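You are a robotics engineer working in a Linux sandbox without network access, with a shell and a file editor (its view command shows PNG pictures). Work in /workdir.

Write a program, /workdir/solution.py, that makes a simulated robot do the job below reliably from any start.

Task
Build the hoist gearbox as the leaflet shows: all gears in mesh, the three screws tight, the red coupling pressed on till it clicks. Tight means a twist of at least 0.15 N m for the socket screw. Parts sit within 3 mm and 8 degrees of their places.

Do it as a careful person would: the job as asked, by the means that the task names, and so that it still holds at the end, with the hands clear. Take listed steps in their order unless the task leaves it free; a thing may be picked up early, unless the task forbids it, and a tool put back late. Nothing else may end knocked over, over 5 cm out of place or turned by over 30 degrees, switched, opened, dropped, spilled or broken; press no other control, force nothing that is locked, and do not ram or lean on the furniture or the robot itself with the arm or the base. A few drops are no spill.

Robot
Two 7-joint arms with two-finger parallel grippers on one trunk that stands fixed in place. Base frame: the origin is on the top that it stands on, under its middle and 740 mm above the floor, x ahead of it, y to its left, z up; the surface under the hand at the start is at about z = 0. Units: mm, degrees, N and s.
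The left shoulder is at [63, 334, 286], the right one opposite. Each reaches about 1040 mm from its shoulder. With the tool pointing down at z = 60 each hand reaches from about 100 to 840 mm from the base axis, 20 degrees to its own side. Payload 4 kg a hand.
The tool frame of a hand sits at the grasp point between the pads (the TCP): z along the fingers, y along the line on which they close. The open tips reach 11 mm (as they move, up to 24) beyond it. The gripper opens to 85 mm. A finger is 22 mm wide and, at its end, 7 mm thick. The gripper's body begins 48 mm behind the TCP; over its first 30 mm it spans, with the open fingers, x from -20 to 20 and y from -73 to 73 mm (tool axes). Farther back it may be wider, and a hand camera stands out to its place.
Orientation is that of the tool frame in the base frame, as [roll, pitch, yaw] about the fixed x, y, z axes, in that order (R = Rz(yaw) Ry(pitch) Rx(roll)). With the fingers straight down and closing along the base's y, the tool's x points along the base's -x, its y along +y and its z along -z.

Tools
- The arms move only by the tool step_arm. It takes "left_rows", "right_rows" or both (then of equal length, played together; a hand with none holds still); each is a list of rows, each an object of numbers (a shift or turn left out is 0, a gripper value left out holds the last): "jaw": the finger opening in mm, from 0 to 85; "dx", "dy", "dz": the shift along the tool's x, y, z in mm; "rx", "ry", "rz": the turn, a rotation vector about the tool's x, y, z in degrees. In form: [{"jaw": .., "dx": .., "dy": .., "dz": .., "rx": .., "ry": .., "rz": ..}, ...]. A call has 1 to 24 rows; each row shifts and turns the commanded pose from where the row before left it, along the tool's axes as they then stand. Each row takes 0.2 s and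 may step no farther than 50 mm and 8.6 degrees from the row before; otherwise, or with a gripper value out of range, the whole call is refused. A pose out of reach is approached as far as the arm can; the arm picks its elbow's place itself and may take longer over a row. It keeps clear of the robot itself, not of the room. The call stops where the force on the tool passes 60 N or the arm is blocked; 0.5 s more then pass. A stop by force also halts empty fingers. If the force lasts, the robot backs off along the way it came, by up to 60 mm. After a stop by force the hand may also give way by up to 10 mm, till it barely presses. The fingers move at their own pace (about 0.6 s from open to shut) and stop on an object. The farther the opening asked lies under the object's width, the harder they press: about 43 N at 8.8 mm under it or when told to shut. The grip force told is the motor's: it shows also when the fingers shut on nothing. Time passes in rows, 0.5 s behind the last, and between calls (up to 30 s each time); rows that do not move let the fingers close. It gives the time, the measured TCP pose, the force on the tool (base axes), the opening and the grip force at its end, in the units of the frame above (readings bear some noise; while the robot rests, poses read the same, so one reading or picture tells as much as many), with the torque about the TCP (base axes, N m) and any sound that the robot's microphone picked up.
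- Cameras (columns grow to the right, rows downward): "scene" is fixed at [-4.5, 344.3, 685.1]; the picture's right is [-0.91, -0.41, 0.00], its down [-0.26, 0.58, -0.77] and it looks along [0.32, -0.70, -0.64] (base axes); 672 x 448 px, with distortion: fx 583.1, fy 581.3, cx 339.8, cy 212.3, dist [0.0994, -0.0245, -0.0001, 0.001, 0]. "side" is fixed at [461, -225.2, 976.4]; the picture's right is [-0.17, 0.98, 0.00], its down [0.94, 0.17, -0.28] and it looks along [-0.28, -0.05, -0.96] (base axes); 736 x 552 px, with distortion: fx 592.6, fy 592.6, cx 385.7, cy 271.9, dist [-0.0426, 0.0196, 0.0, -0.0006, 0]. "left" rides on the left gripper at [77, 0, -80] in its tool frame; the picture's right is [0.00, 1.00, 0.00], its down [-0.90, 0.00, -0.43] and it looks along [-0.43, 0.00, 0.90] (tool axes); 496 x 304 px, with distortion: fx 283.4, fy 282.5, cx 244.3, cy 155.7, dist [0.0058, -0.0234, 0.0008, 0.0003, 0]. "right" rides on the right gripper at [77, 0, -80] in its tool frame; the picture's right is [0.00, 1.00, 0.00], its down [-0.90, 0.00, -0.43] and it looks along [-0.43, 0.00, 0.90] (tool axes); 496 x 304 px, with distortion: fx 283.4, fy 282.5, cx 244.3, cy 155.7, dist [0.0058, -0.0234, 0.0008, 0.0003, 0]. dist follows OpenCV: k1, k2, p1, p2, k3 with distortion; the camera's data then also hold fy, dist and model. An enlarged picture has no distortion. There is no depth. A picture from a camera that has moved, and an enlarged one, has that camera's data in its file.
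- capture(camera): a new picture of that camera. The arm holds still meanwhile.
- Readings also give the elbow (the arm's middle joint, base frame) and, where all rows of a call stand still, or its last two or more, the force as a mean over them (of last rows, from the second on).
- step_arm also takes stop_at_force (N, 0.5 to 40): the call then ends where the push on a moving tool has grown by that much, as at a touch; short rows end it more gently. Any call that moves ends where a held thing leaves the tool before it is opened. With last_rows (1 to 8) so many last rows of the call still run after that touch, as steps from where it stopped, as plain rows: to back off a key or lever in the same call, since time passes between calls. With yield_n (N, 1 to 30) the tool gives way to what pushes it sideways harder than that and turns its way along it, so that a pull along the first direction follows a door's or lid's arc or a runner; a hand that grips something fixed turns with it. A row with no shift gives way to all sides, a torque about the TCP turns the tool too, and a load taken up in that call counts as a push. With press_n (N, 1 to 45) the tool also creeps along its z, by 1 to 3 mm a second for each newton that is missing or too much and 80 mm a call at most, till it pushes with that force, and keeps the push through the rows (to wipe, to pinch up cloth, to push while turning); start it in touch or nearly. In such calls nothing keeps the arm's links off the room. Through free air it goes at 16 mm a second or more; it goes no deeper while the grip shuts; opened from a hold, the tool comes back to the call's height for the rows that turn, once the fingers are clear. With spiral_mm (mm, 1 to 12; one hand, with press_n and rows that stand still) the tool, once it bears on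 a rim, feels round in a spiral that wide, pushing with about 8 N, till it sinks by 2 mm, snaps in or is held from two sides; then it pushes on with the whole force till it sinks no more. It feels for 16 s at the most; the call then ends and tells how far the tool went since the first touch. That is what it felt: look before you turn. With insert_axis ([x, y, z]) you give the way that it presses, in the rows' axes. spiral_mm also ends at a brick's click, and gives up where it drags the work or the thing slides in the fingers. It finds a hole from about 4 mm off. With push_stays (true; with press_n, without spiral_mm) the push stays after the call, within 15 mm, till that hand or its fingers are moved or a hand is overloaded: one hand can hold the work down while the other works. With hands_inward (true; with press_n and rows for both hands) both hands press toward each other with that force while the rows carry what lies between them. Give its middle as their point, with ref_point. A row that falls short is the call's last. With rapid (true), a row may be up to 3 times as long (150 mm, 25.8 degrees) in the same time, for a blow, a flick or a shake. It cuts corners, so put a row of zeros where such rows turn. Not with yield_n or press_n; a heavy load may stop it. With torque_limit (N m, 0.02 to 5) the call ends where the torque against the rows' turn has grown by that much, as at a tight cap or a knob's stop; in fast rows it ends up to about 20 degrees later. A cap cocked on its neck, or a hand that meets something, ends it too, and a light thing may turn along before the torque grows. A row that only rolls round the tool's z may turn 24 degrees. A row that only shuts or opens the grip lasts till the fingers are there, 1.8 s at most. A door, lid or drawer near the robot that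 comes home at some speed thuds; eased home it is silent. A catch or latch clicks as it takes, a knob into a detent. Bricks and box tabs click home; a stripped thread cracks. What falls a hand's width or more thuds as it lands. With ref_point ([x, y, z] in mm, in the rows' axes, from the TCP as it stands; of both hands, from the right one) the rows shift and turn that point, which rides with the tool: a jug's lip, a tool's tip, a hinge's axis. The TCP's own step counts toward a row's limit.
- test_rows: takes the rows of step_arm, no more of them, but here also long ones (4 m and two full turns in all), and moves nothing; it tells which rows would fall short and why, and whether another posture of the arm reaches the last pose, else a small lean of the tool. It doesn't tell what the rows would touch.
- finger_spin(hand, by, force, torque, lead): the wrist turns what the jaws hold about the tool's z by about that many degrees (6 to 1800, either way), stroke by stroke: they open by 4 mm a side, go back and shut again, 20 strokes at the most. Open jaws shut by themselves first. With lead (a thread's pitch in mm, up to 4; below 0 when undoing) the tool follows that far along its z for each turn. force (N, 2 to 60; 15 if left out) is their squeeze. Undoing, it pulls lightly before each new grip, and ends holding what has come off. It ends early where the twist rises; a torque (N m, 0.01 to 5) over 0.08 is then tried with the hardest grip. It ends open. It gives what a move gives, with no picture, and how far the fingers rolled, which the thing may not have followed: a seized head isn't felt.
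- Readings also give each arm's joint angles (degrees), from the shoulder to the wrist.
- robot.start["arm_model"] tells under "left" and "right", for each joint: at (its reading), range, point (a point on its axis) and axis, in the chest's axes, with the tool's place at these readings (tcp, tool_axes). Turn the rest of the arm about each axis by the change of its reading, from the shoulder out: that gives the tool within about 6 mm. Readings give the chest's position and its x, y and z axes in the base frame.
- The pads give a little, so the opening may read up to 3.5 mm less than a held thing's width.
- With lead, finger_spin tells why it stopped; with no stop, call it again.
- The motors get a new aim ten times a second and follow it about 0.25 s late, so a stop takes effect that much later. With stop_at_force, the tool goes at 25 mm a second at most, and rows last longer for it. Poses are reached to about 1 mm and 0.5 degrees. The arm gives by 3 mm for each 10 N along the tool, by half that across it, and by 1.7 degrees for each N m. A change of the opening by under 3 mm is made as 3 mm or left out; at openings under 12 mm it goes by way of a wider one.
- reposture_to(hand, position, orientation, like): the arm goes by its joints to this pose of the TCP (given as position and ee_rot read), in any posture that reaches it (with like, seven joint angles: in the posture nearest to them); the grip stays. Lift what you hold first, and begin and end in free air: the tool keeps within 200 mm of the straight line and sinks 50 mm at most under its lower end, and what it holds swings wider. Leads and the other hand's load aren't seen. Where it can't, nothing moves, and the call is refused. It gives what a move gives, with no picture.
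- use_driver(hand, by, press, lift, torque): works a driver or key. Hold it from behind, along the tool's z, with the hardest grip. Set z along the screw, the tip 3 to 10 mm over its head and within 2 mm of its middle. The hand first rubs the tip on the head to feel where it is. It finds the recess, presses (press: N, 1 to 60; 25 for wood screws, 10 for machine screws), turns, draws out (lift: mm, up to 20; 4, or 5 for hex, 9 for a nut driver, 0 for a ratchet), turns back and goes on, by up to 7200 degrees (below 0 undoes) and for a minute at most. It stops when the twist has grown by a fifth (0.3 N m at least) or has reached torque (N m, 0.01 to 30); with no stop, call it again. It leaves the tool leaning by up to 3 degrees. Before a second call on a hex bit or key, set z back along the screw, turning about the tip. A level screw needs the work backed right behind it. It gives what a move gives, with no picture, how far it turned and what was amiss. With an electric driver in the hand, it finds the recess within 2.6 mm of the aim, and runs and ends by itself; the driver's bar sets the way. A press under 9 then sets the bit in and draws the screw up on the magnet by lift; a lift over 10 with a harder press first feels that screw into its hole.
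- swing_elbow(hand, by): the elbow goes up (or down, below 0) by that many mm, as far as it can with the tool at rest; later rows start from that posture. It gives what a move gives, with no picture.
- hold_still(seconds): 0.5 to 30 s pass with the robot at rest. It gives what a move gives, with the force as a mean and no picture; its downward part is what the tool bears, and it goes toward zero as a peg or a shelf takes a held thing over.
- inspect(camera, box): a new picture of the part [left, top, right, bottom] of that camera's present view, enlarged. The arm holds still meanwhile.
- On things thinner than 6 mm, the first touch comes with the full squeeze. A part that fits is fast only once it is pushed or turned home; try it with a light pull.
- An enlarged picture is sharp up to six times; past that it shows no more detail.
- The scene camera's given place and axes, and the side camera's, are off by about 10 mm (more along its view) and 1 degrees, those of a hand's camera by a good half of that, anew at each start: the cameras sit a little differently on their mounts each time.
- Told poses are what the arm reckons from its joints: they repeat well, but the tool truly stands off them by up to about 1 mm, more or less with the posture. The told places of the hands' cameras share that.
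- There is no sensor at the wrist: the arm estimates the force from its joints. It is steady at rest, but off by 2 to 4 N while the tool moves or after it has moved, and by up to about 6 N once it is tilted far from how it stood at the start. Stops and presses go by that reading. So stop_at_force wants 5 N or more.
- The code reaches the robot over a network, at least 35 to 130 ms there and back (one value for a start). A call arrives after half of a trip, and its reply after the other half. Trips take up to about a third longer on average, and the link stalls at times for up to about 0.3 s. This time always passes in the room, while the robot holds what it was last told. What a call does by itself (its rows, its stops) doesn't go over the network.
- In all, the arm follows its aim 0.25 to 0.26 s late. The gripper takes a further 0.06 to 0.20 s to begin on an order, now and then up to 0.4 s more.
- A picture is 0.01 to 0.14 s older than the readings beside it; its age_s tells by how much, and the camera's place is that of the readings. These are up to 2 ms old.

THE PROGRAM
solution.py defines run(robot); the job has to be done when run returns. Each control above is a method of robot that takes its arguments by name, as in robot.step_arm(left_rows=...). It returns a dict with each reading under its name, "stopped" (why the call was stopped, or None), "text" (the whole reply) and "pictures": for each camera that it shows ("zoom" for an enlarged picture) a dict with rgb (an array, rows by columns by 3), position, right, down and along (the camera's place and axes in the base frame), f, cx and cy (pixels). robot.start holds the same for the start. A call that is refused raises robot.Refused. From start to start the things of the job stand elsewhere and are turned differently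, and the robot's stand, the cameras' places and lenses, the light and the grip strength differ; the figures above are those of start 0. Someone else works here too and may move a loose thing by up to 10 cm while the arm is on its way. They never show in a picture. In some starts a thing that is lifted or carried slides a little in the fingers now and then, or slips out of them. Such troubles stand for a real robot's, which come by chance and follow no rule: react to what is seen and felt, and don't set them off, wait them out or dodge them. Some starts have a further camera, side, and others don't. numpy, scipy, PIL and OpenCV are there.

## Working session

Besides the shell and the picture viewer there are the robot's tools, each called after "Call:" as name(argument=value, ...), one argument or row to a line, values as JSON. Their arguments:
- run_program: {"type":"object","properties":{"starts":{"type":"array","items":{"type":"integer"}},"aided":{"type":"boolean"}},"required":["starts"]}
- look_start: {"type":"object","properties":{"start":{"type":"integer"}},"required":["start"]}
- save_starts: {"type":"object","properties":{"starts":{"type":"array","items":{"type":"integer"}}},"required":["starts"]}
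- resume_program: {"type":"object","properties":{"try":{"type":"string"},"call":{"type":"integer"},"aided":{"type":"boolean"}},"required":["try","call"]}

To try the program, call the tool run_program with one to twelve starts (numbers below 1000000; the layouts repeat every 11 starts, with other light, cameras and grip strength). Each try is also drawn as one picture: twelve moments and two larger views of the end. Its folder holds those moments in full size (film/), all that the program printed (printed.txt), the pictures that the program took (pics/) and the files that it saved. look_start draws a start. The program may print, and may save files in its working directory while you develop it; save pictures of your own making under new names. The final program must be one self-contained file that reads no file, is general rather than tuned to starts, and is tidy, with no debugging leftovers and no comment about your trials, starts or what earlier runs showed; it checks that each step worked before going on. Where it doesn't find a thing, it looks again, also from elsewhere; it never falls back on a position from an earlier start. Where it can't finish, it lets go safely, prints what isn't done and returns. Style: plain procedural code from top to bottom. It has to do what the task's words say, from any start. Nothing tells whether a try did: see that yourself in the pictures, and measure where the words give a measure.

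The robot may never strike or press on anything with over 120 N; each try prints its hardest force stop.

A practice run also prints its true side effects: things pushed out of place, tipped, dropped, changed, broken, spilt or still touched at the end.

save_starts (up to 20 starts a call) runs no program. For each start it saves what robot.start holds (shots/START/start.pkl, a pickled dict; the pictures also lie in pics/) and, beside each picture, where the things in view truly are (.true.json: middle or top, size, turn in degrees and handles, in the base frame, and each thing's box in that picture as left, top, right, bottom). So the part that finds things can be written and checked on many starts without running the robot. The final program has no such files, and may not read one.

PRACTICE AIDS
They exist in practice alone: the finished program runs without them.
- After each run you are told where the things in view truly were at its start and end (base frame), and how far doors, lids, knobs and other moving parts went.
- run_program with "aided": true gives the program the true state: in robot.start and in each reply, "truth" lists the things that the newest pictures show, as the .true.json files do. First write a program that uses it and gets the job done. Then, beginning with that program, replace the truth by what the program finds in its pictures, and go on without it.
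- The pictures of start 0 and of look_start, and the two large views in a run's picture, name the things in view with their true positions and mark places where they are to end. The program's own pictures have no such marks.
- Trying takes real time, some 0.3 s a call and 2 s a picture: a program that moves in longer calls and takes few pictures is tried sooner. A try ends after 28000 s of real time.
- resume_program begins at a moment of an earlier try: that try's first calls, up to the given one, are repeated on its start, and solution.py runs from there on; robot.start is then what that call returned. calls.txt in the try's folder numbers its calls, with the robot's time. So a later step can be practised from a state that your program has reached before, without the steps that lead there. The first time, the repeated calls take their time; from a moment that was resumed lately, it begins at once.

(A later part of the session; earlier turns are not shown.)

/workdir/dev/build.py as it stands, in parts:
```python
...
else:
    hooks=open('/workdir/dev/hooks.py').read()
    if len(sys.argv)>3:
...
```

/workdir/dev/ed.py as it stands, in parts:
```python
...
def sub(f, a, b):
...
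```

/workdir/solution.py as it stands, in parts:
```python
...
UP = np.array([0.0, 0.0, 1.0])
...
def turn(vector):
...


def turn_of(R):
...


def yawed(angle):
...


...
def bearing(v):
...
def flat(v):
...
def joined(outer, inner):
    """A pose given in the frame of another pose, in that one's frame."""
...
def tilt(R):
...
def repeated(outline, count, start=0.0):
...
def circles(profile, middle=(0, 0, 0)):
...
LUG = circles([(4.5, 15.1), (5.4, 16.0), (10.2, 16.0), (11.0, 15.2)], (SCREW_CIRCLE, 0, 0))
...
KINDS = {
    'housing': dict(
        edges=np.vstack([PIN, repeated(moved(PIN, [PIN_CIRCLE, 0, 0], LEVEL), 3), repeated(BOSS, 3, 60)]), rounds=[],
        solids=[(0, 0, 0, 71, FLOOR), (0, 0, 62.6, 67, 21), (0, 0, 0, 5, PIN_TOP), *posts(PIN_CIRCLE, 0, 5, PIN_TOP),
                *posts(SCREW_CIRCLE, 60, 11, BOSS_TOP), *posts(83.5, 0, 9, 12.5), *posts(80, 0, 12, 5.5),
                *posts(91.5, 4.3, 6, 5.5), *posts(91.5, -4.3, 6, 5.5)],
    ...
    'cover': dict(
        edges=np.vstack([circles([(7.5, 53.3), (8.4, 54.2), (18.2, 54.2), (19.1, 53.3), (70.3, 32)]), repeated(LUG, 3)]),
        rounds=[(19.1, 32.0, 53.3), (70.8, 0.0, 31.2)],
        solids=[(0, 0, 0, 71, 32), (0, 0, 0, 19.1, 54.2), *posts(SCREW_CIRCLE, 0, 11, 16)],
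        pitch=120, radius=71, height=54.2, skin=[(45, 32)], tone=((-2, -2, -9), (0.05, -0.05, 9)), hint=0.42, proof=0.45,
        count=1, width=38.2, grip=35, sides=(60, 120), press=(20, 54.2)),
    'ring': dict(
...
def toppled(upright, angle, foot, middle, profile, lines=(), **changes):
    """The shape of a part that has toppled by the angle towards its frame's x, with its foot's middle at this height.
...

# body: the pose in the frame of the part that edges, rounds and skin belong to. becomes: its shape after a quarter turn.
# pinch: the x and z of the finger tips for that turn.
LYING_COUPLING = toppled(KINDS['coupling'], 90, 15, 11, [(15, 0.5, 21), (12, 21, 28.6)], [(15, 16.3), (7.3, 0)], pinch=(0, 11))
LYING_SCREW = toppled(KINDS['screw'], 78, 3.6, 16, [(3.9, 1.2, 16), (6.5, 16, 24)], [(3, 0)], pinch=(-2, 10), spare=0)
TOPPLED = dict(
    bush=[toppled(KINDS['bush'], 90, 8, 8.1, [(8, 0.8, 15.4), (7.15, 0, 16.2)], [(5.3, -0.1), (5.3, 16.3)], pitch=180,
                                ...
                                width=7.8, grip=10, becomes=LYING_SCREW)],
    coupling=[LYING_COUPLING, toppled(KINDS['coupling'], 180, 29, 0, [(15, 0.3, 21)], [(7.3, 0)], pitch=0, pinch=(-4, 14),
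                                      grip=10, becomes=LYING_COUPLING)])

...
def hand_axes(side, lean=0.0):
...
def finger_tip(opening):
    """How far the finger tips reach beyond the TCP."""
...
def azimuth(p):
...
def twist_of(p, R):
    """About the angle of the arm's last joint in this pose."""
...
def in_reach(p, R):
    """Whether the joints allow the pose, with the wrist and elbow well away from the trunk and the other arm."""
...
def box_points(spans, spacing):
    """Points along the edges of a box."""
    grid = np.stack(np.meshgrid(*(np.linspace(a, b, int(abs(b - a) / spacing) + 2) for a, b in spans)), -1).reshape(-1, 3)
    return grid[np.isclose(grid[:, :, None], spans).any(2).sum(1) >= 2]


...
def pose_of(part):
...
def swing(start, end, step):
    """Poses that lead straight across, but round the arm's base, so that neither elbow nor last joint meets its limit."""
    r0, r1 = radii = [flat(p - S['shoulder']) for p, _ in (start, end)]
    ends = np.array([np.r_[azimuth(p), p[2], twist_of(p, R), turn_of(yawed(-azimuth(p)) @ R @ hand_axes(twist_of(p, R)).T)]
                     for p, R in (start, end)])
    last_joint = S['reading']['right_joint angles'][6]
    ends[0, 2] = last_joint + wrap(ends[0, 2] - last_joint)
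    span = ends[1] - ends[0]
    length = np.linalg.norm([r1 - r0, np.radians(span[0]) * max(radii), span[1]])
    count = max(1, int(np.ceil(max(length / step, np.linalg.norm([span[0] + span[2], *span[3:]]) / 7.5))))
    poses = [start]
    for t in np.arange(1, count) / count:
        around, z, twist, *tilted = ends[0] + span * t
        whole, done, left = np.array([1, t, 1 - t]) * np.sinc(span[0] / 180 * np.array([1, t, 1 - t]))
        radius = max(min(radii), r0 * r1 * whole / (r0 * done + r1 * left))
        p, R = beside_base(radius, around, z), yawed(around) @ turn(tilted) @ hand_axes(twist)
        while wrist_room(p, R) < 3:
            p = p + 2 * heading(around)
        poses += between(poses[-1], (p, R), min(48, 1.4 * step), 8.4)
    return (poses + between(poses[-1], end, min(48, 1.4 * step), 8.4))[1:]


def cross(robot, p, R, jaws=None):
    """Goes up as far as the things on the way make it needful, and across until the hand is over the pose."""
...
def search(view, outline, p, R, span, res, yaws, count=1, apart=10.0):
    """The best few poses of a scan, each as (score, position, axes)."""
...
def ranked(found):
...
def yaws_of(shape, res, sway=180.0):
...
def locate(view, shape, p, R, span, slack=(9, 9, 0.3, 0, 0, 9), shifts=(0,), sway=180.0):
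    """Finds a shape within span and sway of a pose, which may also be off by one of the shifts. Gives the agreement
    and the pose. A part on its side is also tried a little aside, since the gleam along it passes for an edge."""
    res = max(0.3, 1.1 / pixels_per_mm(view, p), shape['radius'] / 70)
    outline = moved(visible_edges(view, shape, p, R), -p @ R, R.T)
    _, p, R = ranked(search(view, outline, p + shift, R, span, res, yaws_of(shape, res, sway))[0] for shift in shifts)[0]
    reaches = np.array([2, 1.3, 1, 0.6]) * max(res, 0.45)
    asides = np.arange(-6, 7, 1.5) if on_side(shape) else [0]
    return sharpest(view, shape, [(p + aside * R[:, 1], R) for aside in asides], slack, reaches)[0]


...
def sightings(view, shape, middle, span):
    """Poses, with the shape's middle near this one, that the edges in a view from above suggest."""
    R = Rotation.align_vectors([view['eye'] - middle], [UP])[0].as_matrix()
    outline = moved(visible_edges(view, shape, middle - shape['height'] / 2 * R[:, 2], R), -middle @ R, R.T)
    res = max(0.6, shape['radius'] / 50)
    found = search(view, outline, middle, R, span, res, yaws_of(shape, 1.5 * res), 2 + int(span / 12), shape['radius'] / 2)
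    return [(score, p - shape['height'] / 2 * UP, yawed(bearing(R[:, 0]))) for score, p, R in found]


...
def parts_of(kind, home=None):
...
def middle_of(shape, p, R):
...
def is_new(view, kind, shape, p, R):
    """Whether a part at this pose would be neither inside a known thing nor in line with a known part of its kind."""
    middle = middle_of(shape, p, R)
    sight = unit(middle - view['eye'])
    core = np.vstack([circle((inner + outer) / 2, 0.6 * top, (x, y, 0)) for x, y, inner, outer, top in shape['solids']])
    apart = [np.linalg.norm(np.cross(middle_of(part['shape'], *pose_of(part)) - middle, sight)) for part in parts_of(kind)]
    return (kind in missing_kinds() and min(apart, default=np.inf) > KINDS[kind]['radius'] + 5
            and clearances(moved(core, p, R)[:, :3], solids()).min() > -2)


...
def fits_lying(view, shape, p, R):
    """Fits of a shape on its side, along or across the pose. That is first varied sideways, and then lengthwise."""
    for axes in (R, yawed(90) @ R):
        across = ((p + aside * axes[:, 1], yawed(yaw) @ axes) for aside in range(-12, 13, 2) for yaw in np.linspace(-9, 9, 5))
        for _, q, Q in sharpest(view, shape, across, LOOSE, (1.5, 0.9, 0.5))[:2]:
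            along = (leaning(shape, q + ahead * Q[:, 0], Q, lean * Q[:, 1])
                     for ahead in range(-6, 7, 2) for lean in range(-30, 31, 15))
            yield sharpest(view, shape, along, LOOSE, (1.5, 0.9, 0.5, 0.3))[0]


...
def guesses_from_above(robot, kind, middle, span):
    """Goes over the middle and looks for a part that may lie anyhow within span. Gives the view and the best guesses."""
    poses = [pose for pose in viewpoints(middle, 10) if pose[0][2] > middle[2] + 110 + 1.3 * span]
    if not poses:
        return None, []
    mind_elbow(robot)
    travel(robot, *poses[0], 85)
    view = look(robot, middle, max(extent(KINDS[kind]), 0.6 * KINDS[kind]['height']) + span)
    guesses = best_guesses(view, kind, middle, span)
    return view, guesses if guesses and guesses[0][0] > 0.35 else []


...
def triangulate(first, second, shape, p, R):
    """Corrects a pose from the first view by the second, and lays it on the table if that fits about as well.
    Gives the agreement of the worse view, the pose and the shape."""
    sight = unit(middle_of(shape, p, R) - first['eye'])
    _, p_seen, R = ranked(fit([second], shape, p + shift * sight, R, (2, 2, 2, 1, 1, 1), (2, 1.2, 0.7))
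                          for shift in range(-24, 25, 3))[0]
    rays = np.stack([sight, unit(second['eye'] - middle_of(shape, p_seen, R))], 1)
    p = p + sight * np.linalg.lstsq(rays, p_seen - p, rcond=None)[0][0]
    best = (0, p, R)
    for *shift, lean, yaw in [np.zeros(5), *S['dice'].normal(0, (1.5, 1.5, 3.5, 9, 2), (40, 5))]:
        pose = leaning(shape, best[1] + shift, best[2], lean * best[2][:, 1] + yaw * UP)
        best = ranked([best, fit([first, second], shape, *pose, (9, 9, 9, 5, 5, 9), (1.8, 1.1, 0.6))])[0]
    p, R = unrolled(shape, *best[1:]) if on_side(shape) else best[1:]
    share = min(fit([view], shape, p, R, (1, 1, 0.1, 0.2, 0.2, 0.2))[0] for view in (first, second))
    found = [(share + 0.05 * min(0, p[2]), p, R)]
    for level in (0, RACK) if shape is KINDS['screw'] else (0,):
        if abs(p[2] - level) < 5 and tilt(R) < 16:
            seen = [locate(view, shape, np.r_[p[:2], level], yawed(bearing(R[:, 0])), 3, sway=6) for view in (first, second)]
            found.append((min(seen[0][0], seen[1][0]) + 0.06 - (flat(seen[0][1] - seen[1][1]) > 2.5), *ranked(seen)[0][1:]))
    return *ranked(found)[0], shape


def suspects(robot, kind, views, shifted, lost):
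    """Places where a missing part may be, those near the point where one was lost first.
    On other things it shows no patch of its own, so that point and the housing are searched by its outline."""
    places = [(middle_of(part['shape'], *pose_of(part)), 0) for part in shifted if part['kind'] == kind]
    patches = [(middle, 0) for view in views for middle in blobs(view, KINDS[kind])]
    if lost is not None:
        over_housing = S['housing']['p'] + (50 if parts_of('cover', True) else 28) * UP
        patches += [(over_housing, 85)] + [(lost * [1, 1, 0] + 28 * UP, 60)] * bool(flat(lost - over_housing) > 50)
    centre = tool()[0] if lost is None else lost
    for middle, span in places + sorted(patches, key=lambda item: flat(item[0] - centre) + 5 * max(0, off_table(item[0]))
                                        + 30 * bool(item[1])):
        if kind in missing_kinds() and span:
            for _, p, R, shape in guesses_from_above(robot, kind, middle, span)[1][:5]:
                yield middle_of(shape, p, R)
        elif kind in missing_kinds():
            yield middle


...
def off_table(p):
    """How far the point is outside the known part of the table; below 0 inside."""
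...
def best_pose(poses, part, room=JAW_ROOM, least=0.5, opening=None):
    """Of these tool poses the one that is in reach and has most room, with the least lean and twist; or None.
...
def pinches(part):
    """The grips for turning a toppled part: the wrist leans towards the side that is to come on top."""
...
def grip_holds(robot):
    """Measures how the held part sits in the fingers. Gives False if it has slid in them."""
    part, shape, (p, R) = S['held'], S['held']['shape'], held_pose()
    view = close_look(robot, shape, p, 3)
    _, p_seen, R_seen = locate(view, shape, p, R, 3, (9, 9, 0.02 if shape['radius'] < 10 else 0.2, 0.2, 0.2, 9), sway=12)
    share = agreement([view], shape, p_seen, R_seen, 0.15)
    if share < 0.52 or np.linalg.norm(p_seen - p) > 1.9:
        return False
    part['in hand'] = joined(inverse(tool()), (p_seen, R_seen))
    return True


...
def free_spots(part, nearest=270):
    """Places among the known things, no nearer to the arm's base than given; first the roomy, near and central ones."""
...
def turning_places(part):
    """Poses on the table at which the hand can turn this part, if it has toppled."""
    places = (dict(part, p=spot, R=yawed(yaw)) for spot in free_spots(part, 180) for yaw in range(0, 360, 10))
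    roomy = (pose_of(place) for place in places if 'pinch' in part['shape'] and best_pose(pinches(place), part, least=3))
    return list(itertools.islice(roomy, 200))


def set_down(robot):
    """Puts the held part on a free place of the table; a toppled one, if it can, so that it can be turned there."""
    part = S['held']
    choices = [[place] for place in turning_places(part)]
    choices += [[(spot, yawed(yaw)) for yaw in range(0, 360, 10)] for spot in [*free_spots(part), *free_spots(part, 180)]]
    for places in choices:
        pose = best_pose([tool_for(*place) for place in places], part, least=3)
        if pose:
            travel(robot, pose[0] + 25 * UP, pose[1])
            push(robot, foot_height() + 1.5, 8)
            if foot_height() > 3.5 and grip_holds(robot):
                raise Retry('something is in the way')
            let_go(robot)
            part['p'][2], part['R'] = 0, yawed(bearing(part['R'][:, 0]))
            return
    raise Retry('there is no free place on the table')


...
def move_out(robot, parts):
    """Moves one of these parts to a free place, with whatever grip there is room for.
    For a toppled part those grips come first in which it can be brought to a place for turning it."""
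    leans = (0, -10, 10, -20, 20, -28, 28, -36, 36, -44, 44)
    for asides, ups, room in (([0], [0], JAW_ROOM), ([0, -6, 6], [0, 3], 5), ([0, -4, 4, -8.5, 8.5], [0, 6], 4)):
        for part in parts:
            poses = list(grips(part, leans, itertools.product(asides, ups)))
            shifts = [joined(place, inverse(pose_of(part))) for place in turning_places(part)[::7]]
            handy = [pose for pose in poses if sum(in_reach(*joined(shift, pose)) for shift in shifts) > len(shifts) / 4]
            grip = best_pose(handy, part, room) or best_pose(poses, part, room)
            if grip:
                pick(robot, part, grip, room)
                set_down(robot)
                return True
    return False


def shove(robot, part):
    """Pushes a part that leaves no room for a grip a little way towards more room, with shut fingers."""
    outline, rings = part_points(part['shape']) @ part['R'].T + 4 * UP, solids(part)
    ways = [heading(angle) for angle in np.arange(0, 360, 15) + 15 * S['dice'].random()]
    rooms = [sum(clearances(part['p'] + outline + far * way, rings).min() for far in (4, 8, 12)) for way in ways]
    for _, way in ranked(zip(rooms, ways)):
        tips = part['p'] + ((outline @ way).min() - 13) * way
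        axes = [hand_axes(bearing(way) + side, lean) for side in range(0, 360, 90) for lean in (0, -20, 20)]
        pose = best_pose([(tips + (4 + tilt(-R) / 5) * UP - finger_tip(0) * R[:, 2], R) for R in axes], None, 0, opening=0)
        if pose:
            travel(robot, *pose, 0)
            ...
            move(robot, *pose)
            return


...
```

```bash
cd /workdir && cat dev/ed.py && cat > dev/e43.py <<'EOF'
import sys; sys.path.insert(0,'/workdir/dev')
from ed import *
sub(A,"""        edges=np.vstack([circles([(7.5, 53.3), (8.4, 54.2), (18.2, 54.2), (19.1, 53.3), (70.3, 32)]), repeated(LUG, 3)]),
""","""        edges=np.vstack([circles([(7.5, 53.3), (8.4, 54.2), (18.2, 54.2), (19.1, 53.3), (70.3, 32)]),
                         repeated(LUG, 3)]),
""")
sub(A,"""tone=((-2, -2, -9), (0.05, -0.05, 9)), hint=0.42, proof=0.45,
        count=1,""","""tone=((-2, -2, -9), (0.05, -0.05, 9)),
        hint=0.42, proof=0.45, count=1,""")
sub(A,"""# body: the pose in the frame of the part that edges, rounds and skin belong to. becomes: its shape after a quarter turn.
# pinch: the x and z of the finger tips for that turn.
LYING_COUPLING = toppled(KINDS['coupling'], 90, 15, 11, [(15, 0.5, 21), (12, 21, 28.6)], [(15, 16.3), (7.3, 0)], pinch=(0, 11))
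LYING_SCREW = toppled(KINDS['screw'], 78, 3.6, 16, [(3.9, 1.2, 16), (6.5, 16, 24)], [(3, 0)], pinch=(-2, 10), spare=0)
""","""# body: the pose, in that frame, of the part that edges, rounds and skin belong to.
# becomes: its shape after a quarter turn; pinch: the x and z of the finger tips for that turn.
LYING_COUPLING = toppled(KINDS['coupling'], 90, 15, 11, [(15, 0.5, 21), (12, 21, 28.6)], [(15, 16.3), (7.3, 0)],
                         pinch=(0, 11))
LYING_SCREW = toppled(KINDS['screw'], 78, 3.6, 16, [(3.9, 1.2, 16), (6.5, 16, 24)], [(3, 0)], pinch=(-2, 10), spare=0)
""")
sub(A,"""    coupling=[LYING_COUPLING, toppled(KINDS['coupling'], 180, 29, 0, [(15, 0.3, 21)], [(7.3, 0)], pitch=0, pinch=(-4, 14),
                                      grip=10, becomes=LYING_COUPLING)])""","""    coupling=[LYING_COUPLING, toppled(KINDS['coupling'], 180, 29, 0, [(15, 0.3, 21)], [(7.3, 0)], pitch=0,
                                      pinch=(-4, 14), grip=10, becomes=LYING_COUPLING)])""")
sub(B,"""    grid = np.stack(np.meshgrid(*(np.linspace(a, b, int(abs(b - a) / spacing) + 2) for a, b in spans)), -1).reshape(-1, 3)
""","""    axes = [np.linspace(a, b, int(abs(b - a) / spacing) + 2) for a, b in spans]
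    grid = np.stack(np.meshgrid(*axes), -1).reshape(-1, 3)
""")
sub(B,'''"""Poses that lead straight across, but round the arm's base, so that neither elbow nor last joint meets its limit."""''',
 '''"""Poses that lead straight across, but round the arm's base, so that no joint meets its limit."""''')
sub(B,"""    ends = np.array([np.r_[azimuth(p), p[2], twist_of(p, R), turn_of(yawed(-azimuth(p)) @ R @ hand_axes(twist_of(p, R)).T)]
                     for p, R in (start, end)])
""","""    ends = np.array([np.r_[azimuth(p), p[2], twist_of(p, R),
                           turn_of(yawed(-azimuth(p)) @ R @ hand_axes(twist_of(p, R)).T)] for p, R in (start, end)])
""")
sub(C,"""    _, p, R = ranked(search(view, outline, p + shift, R, span, res, yaws_of(shape, res, sway))[0] for shift in shifts)[0]
""","""    yaws = yaws_of(shape, res, sway)
    _, p, R = ranked(search(view, outline, p + shift, R, span, res, yaws)[0] for shift in shifts)[0]
""")
sub(C,"""    found = search(view, outline, middle, R, span, res, yaws_of(shape, 1.5 * res), 2 + int(span / 12), shape['radius'] / 2)
""","""    yaws = yaws_of(shape, 1.5 * res)
    found = search(view, outline, middle, R, span, res, yaws, 2 + int(span / 12), shape['radius'] / 2)
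""")
sub(D,"""    apart = [np.linalg.norm(np.cross(middle_of(part['shape'], *pose_of(part)) - middle, sight)) for part in parts_of(kind)]
""","""    apart = [np.linalg.norm(np.cross(middle_of(part['shape'], *pose_of(part)) - middle, sight))
             for part in parts_of(kind)]
""")
sub(D,"""        across = ((p + aside * axes[:, 1], yawed(yaw) @ axes) for aside in range(-12, 13, 2) for yaw in np.linspace(-9, 9, 5))
""","""        across = ((p + aside * axes[:, 1], yawed(yaw) @ axes)
                  for aside in range(-12, 13, 2) for yaw in np.linspace(-9, 9, 5))
""")
sub(D,'''"""Goes over the middle and looks for a part that may lie anyhow within span. Gives the view and the best guesses."""''',
 '''"""Looks from over the middle for a part that may lie anyhow within span. Gives the view and the best guesses."""''')
sub(D,"""            seen = [locate(view, shape, np.r_[p[:2], level], yawed(bearing(R[:, 0])), 3, sway=6) for view in (first, second)]
            found.append((min(seen[0][0], seen[1][0]) + 0.06 - (flat(seen[0][1] - seen[1][1]) > 2.5), *ranked(seen)[0][1:]))
""","""            better, worse = ranked(locate(view, shape, np.r_[p[:2], level], yawed(bearing(R[:, 0])), 3, sway=6)
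                                   for view in (first, second))
            if flat(better[1] - worse[1]) <= 2.5:
                found.append((worse[0] + 0.06, *better[1:]))
""")
sub(D,"""    for middle, span in places + sorted(patches, key=lambda item: flat(item[0] - centre) + 5 * max(0, off_table(item[0]))
                                        + 30 * bool(item[1])):
""","""    patches.sort(key=lambda item: flat(item[0] - centre) + 5 * max(0, off_table(item[0])) + 30 * bool(item[1]))
    for middle, span in places + patches:
""")
sub(E,"""    _, p_seen, R_seen = locate(view, shape, p, R, 3, (9, 9, 0.02 if shape['radius'] < 10 else 0.2, 0.2, 0.2, 9), sway=12)
""","""    slack = (9, 9, 0.02 if shape['radius'] < 10 else 0.2, 0.2, 0.2, 9)
    _, p_seen, R_seen = locate(view, shape, p, R, 3, slack, sway=12)
""")
sub(E,"""    places = (dict(part, p=spot, R=yawed(yaw)) for spot in free_spots(part, 180) for yaw in range(0, 360, 10))
    roomy = (pose_of(place) for place in places if 'pinch' in part['shape'] and best_pose(pinches(place), part, least=3))
""","""    if 'pinch' not in part['shape']:
        return []
    places = (dict(part, p=spot, R=yawed(yaw)) for spot in free_spots(part, 180) for yaw in range(0, 360, 10))
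    roomy = (pose_of(place) for place in places if best_pose(pinches(place), part, least=3))
""")
sub(E,"""    choices += [[(spot, yawed(yaw)) for yaw in range(0, 360, 10)] for spot in [*free_spots(part), *free_spots(part, 180)]]
""","""    choices += [[(spot, yawed(yaw)) for yaw in range(0, 360, 10)]
                for spot in [*free_spots(part), *free_spots(part, 180)]]
""")
sub(E,"""            handy = [pose for pose in poses if sum(in_reach(*joined(shift, pose)) for shift in shifts) > len(shifts) / 4]
""","""            handy = [pose for pose in poses
                     if sum(in_reach(*joined(shift, pose)) for shift in shifts) > len(shifts) / 4]
""")
sub(E,"""        pose = best_pose([(tips + (4 + tilt(-R) / 5) * UP - finger_tip(0) * R[:, 2], R) for R in axes], None, 0, opening=0)
""","""        poses = [(tips + (4 + tilt(-R) / 5) * UP - finger_tip(0) * R[:, 2], R) for R in axes]
        pose = best_pose(poses, None, 0, opening=0)
""")
EOF
python3 dev/e43.py && python3 dev/build.py final && awk 'length>120{print FNR": "$0}' solution.py; python3 dev/build.py dev t_all
```

```text
A,B,C,D,E,F=[f'/workdir/src/{x}.py' for x in ('a_shapes','b_motion','c_vision','d_survey','e_handle','f_steps')]
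def sub(f, a, b):
    s=open(f).read(); assert s.count(a)==1, (f,s.count(a),a); open(f,'w').write(s.replace(a,b))
def func(f, name, text):
    """replaces a whole top-level function"""
    import re
    s=open(f).read(); i=s.index(f'def {name}(')
    m=re.search(r'\n\n\n(?=\S)',s[i:]); j=i+m.start() if m else len(s.rstrip('\n'))
    open(f,'w').write(s[:i]+text.strip('\n')+s[j:])
```

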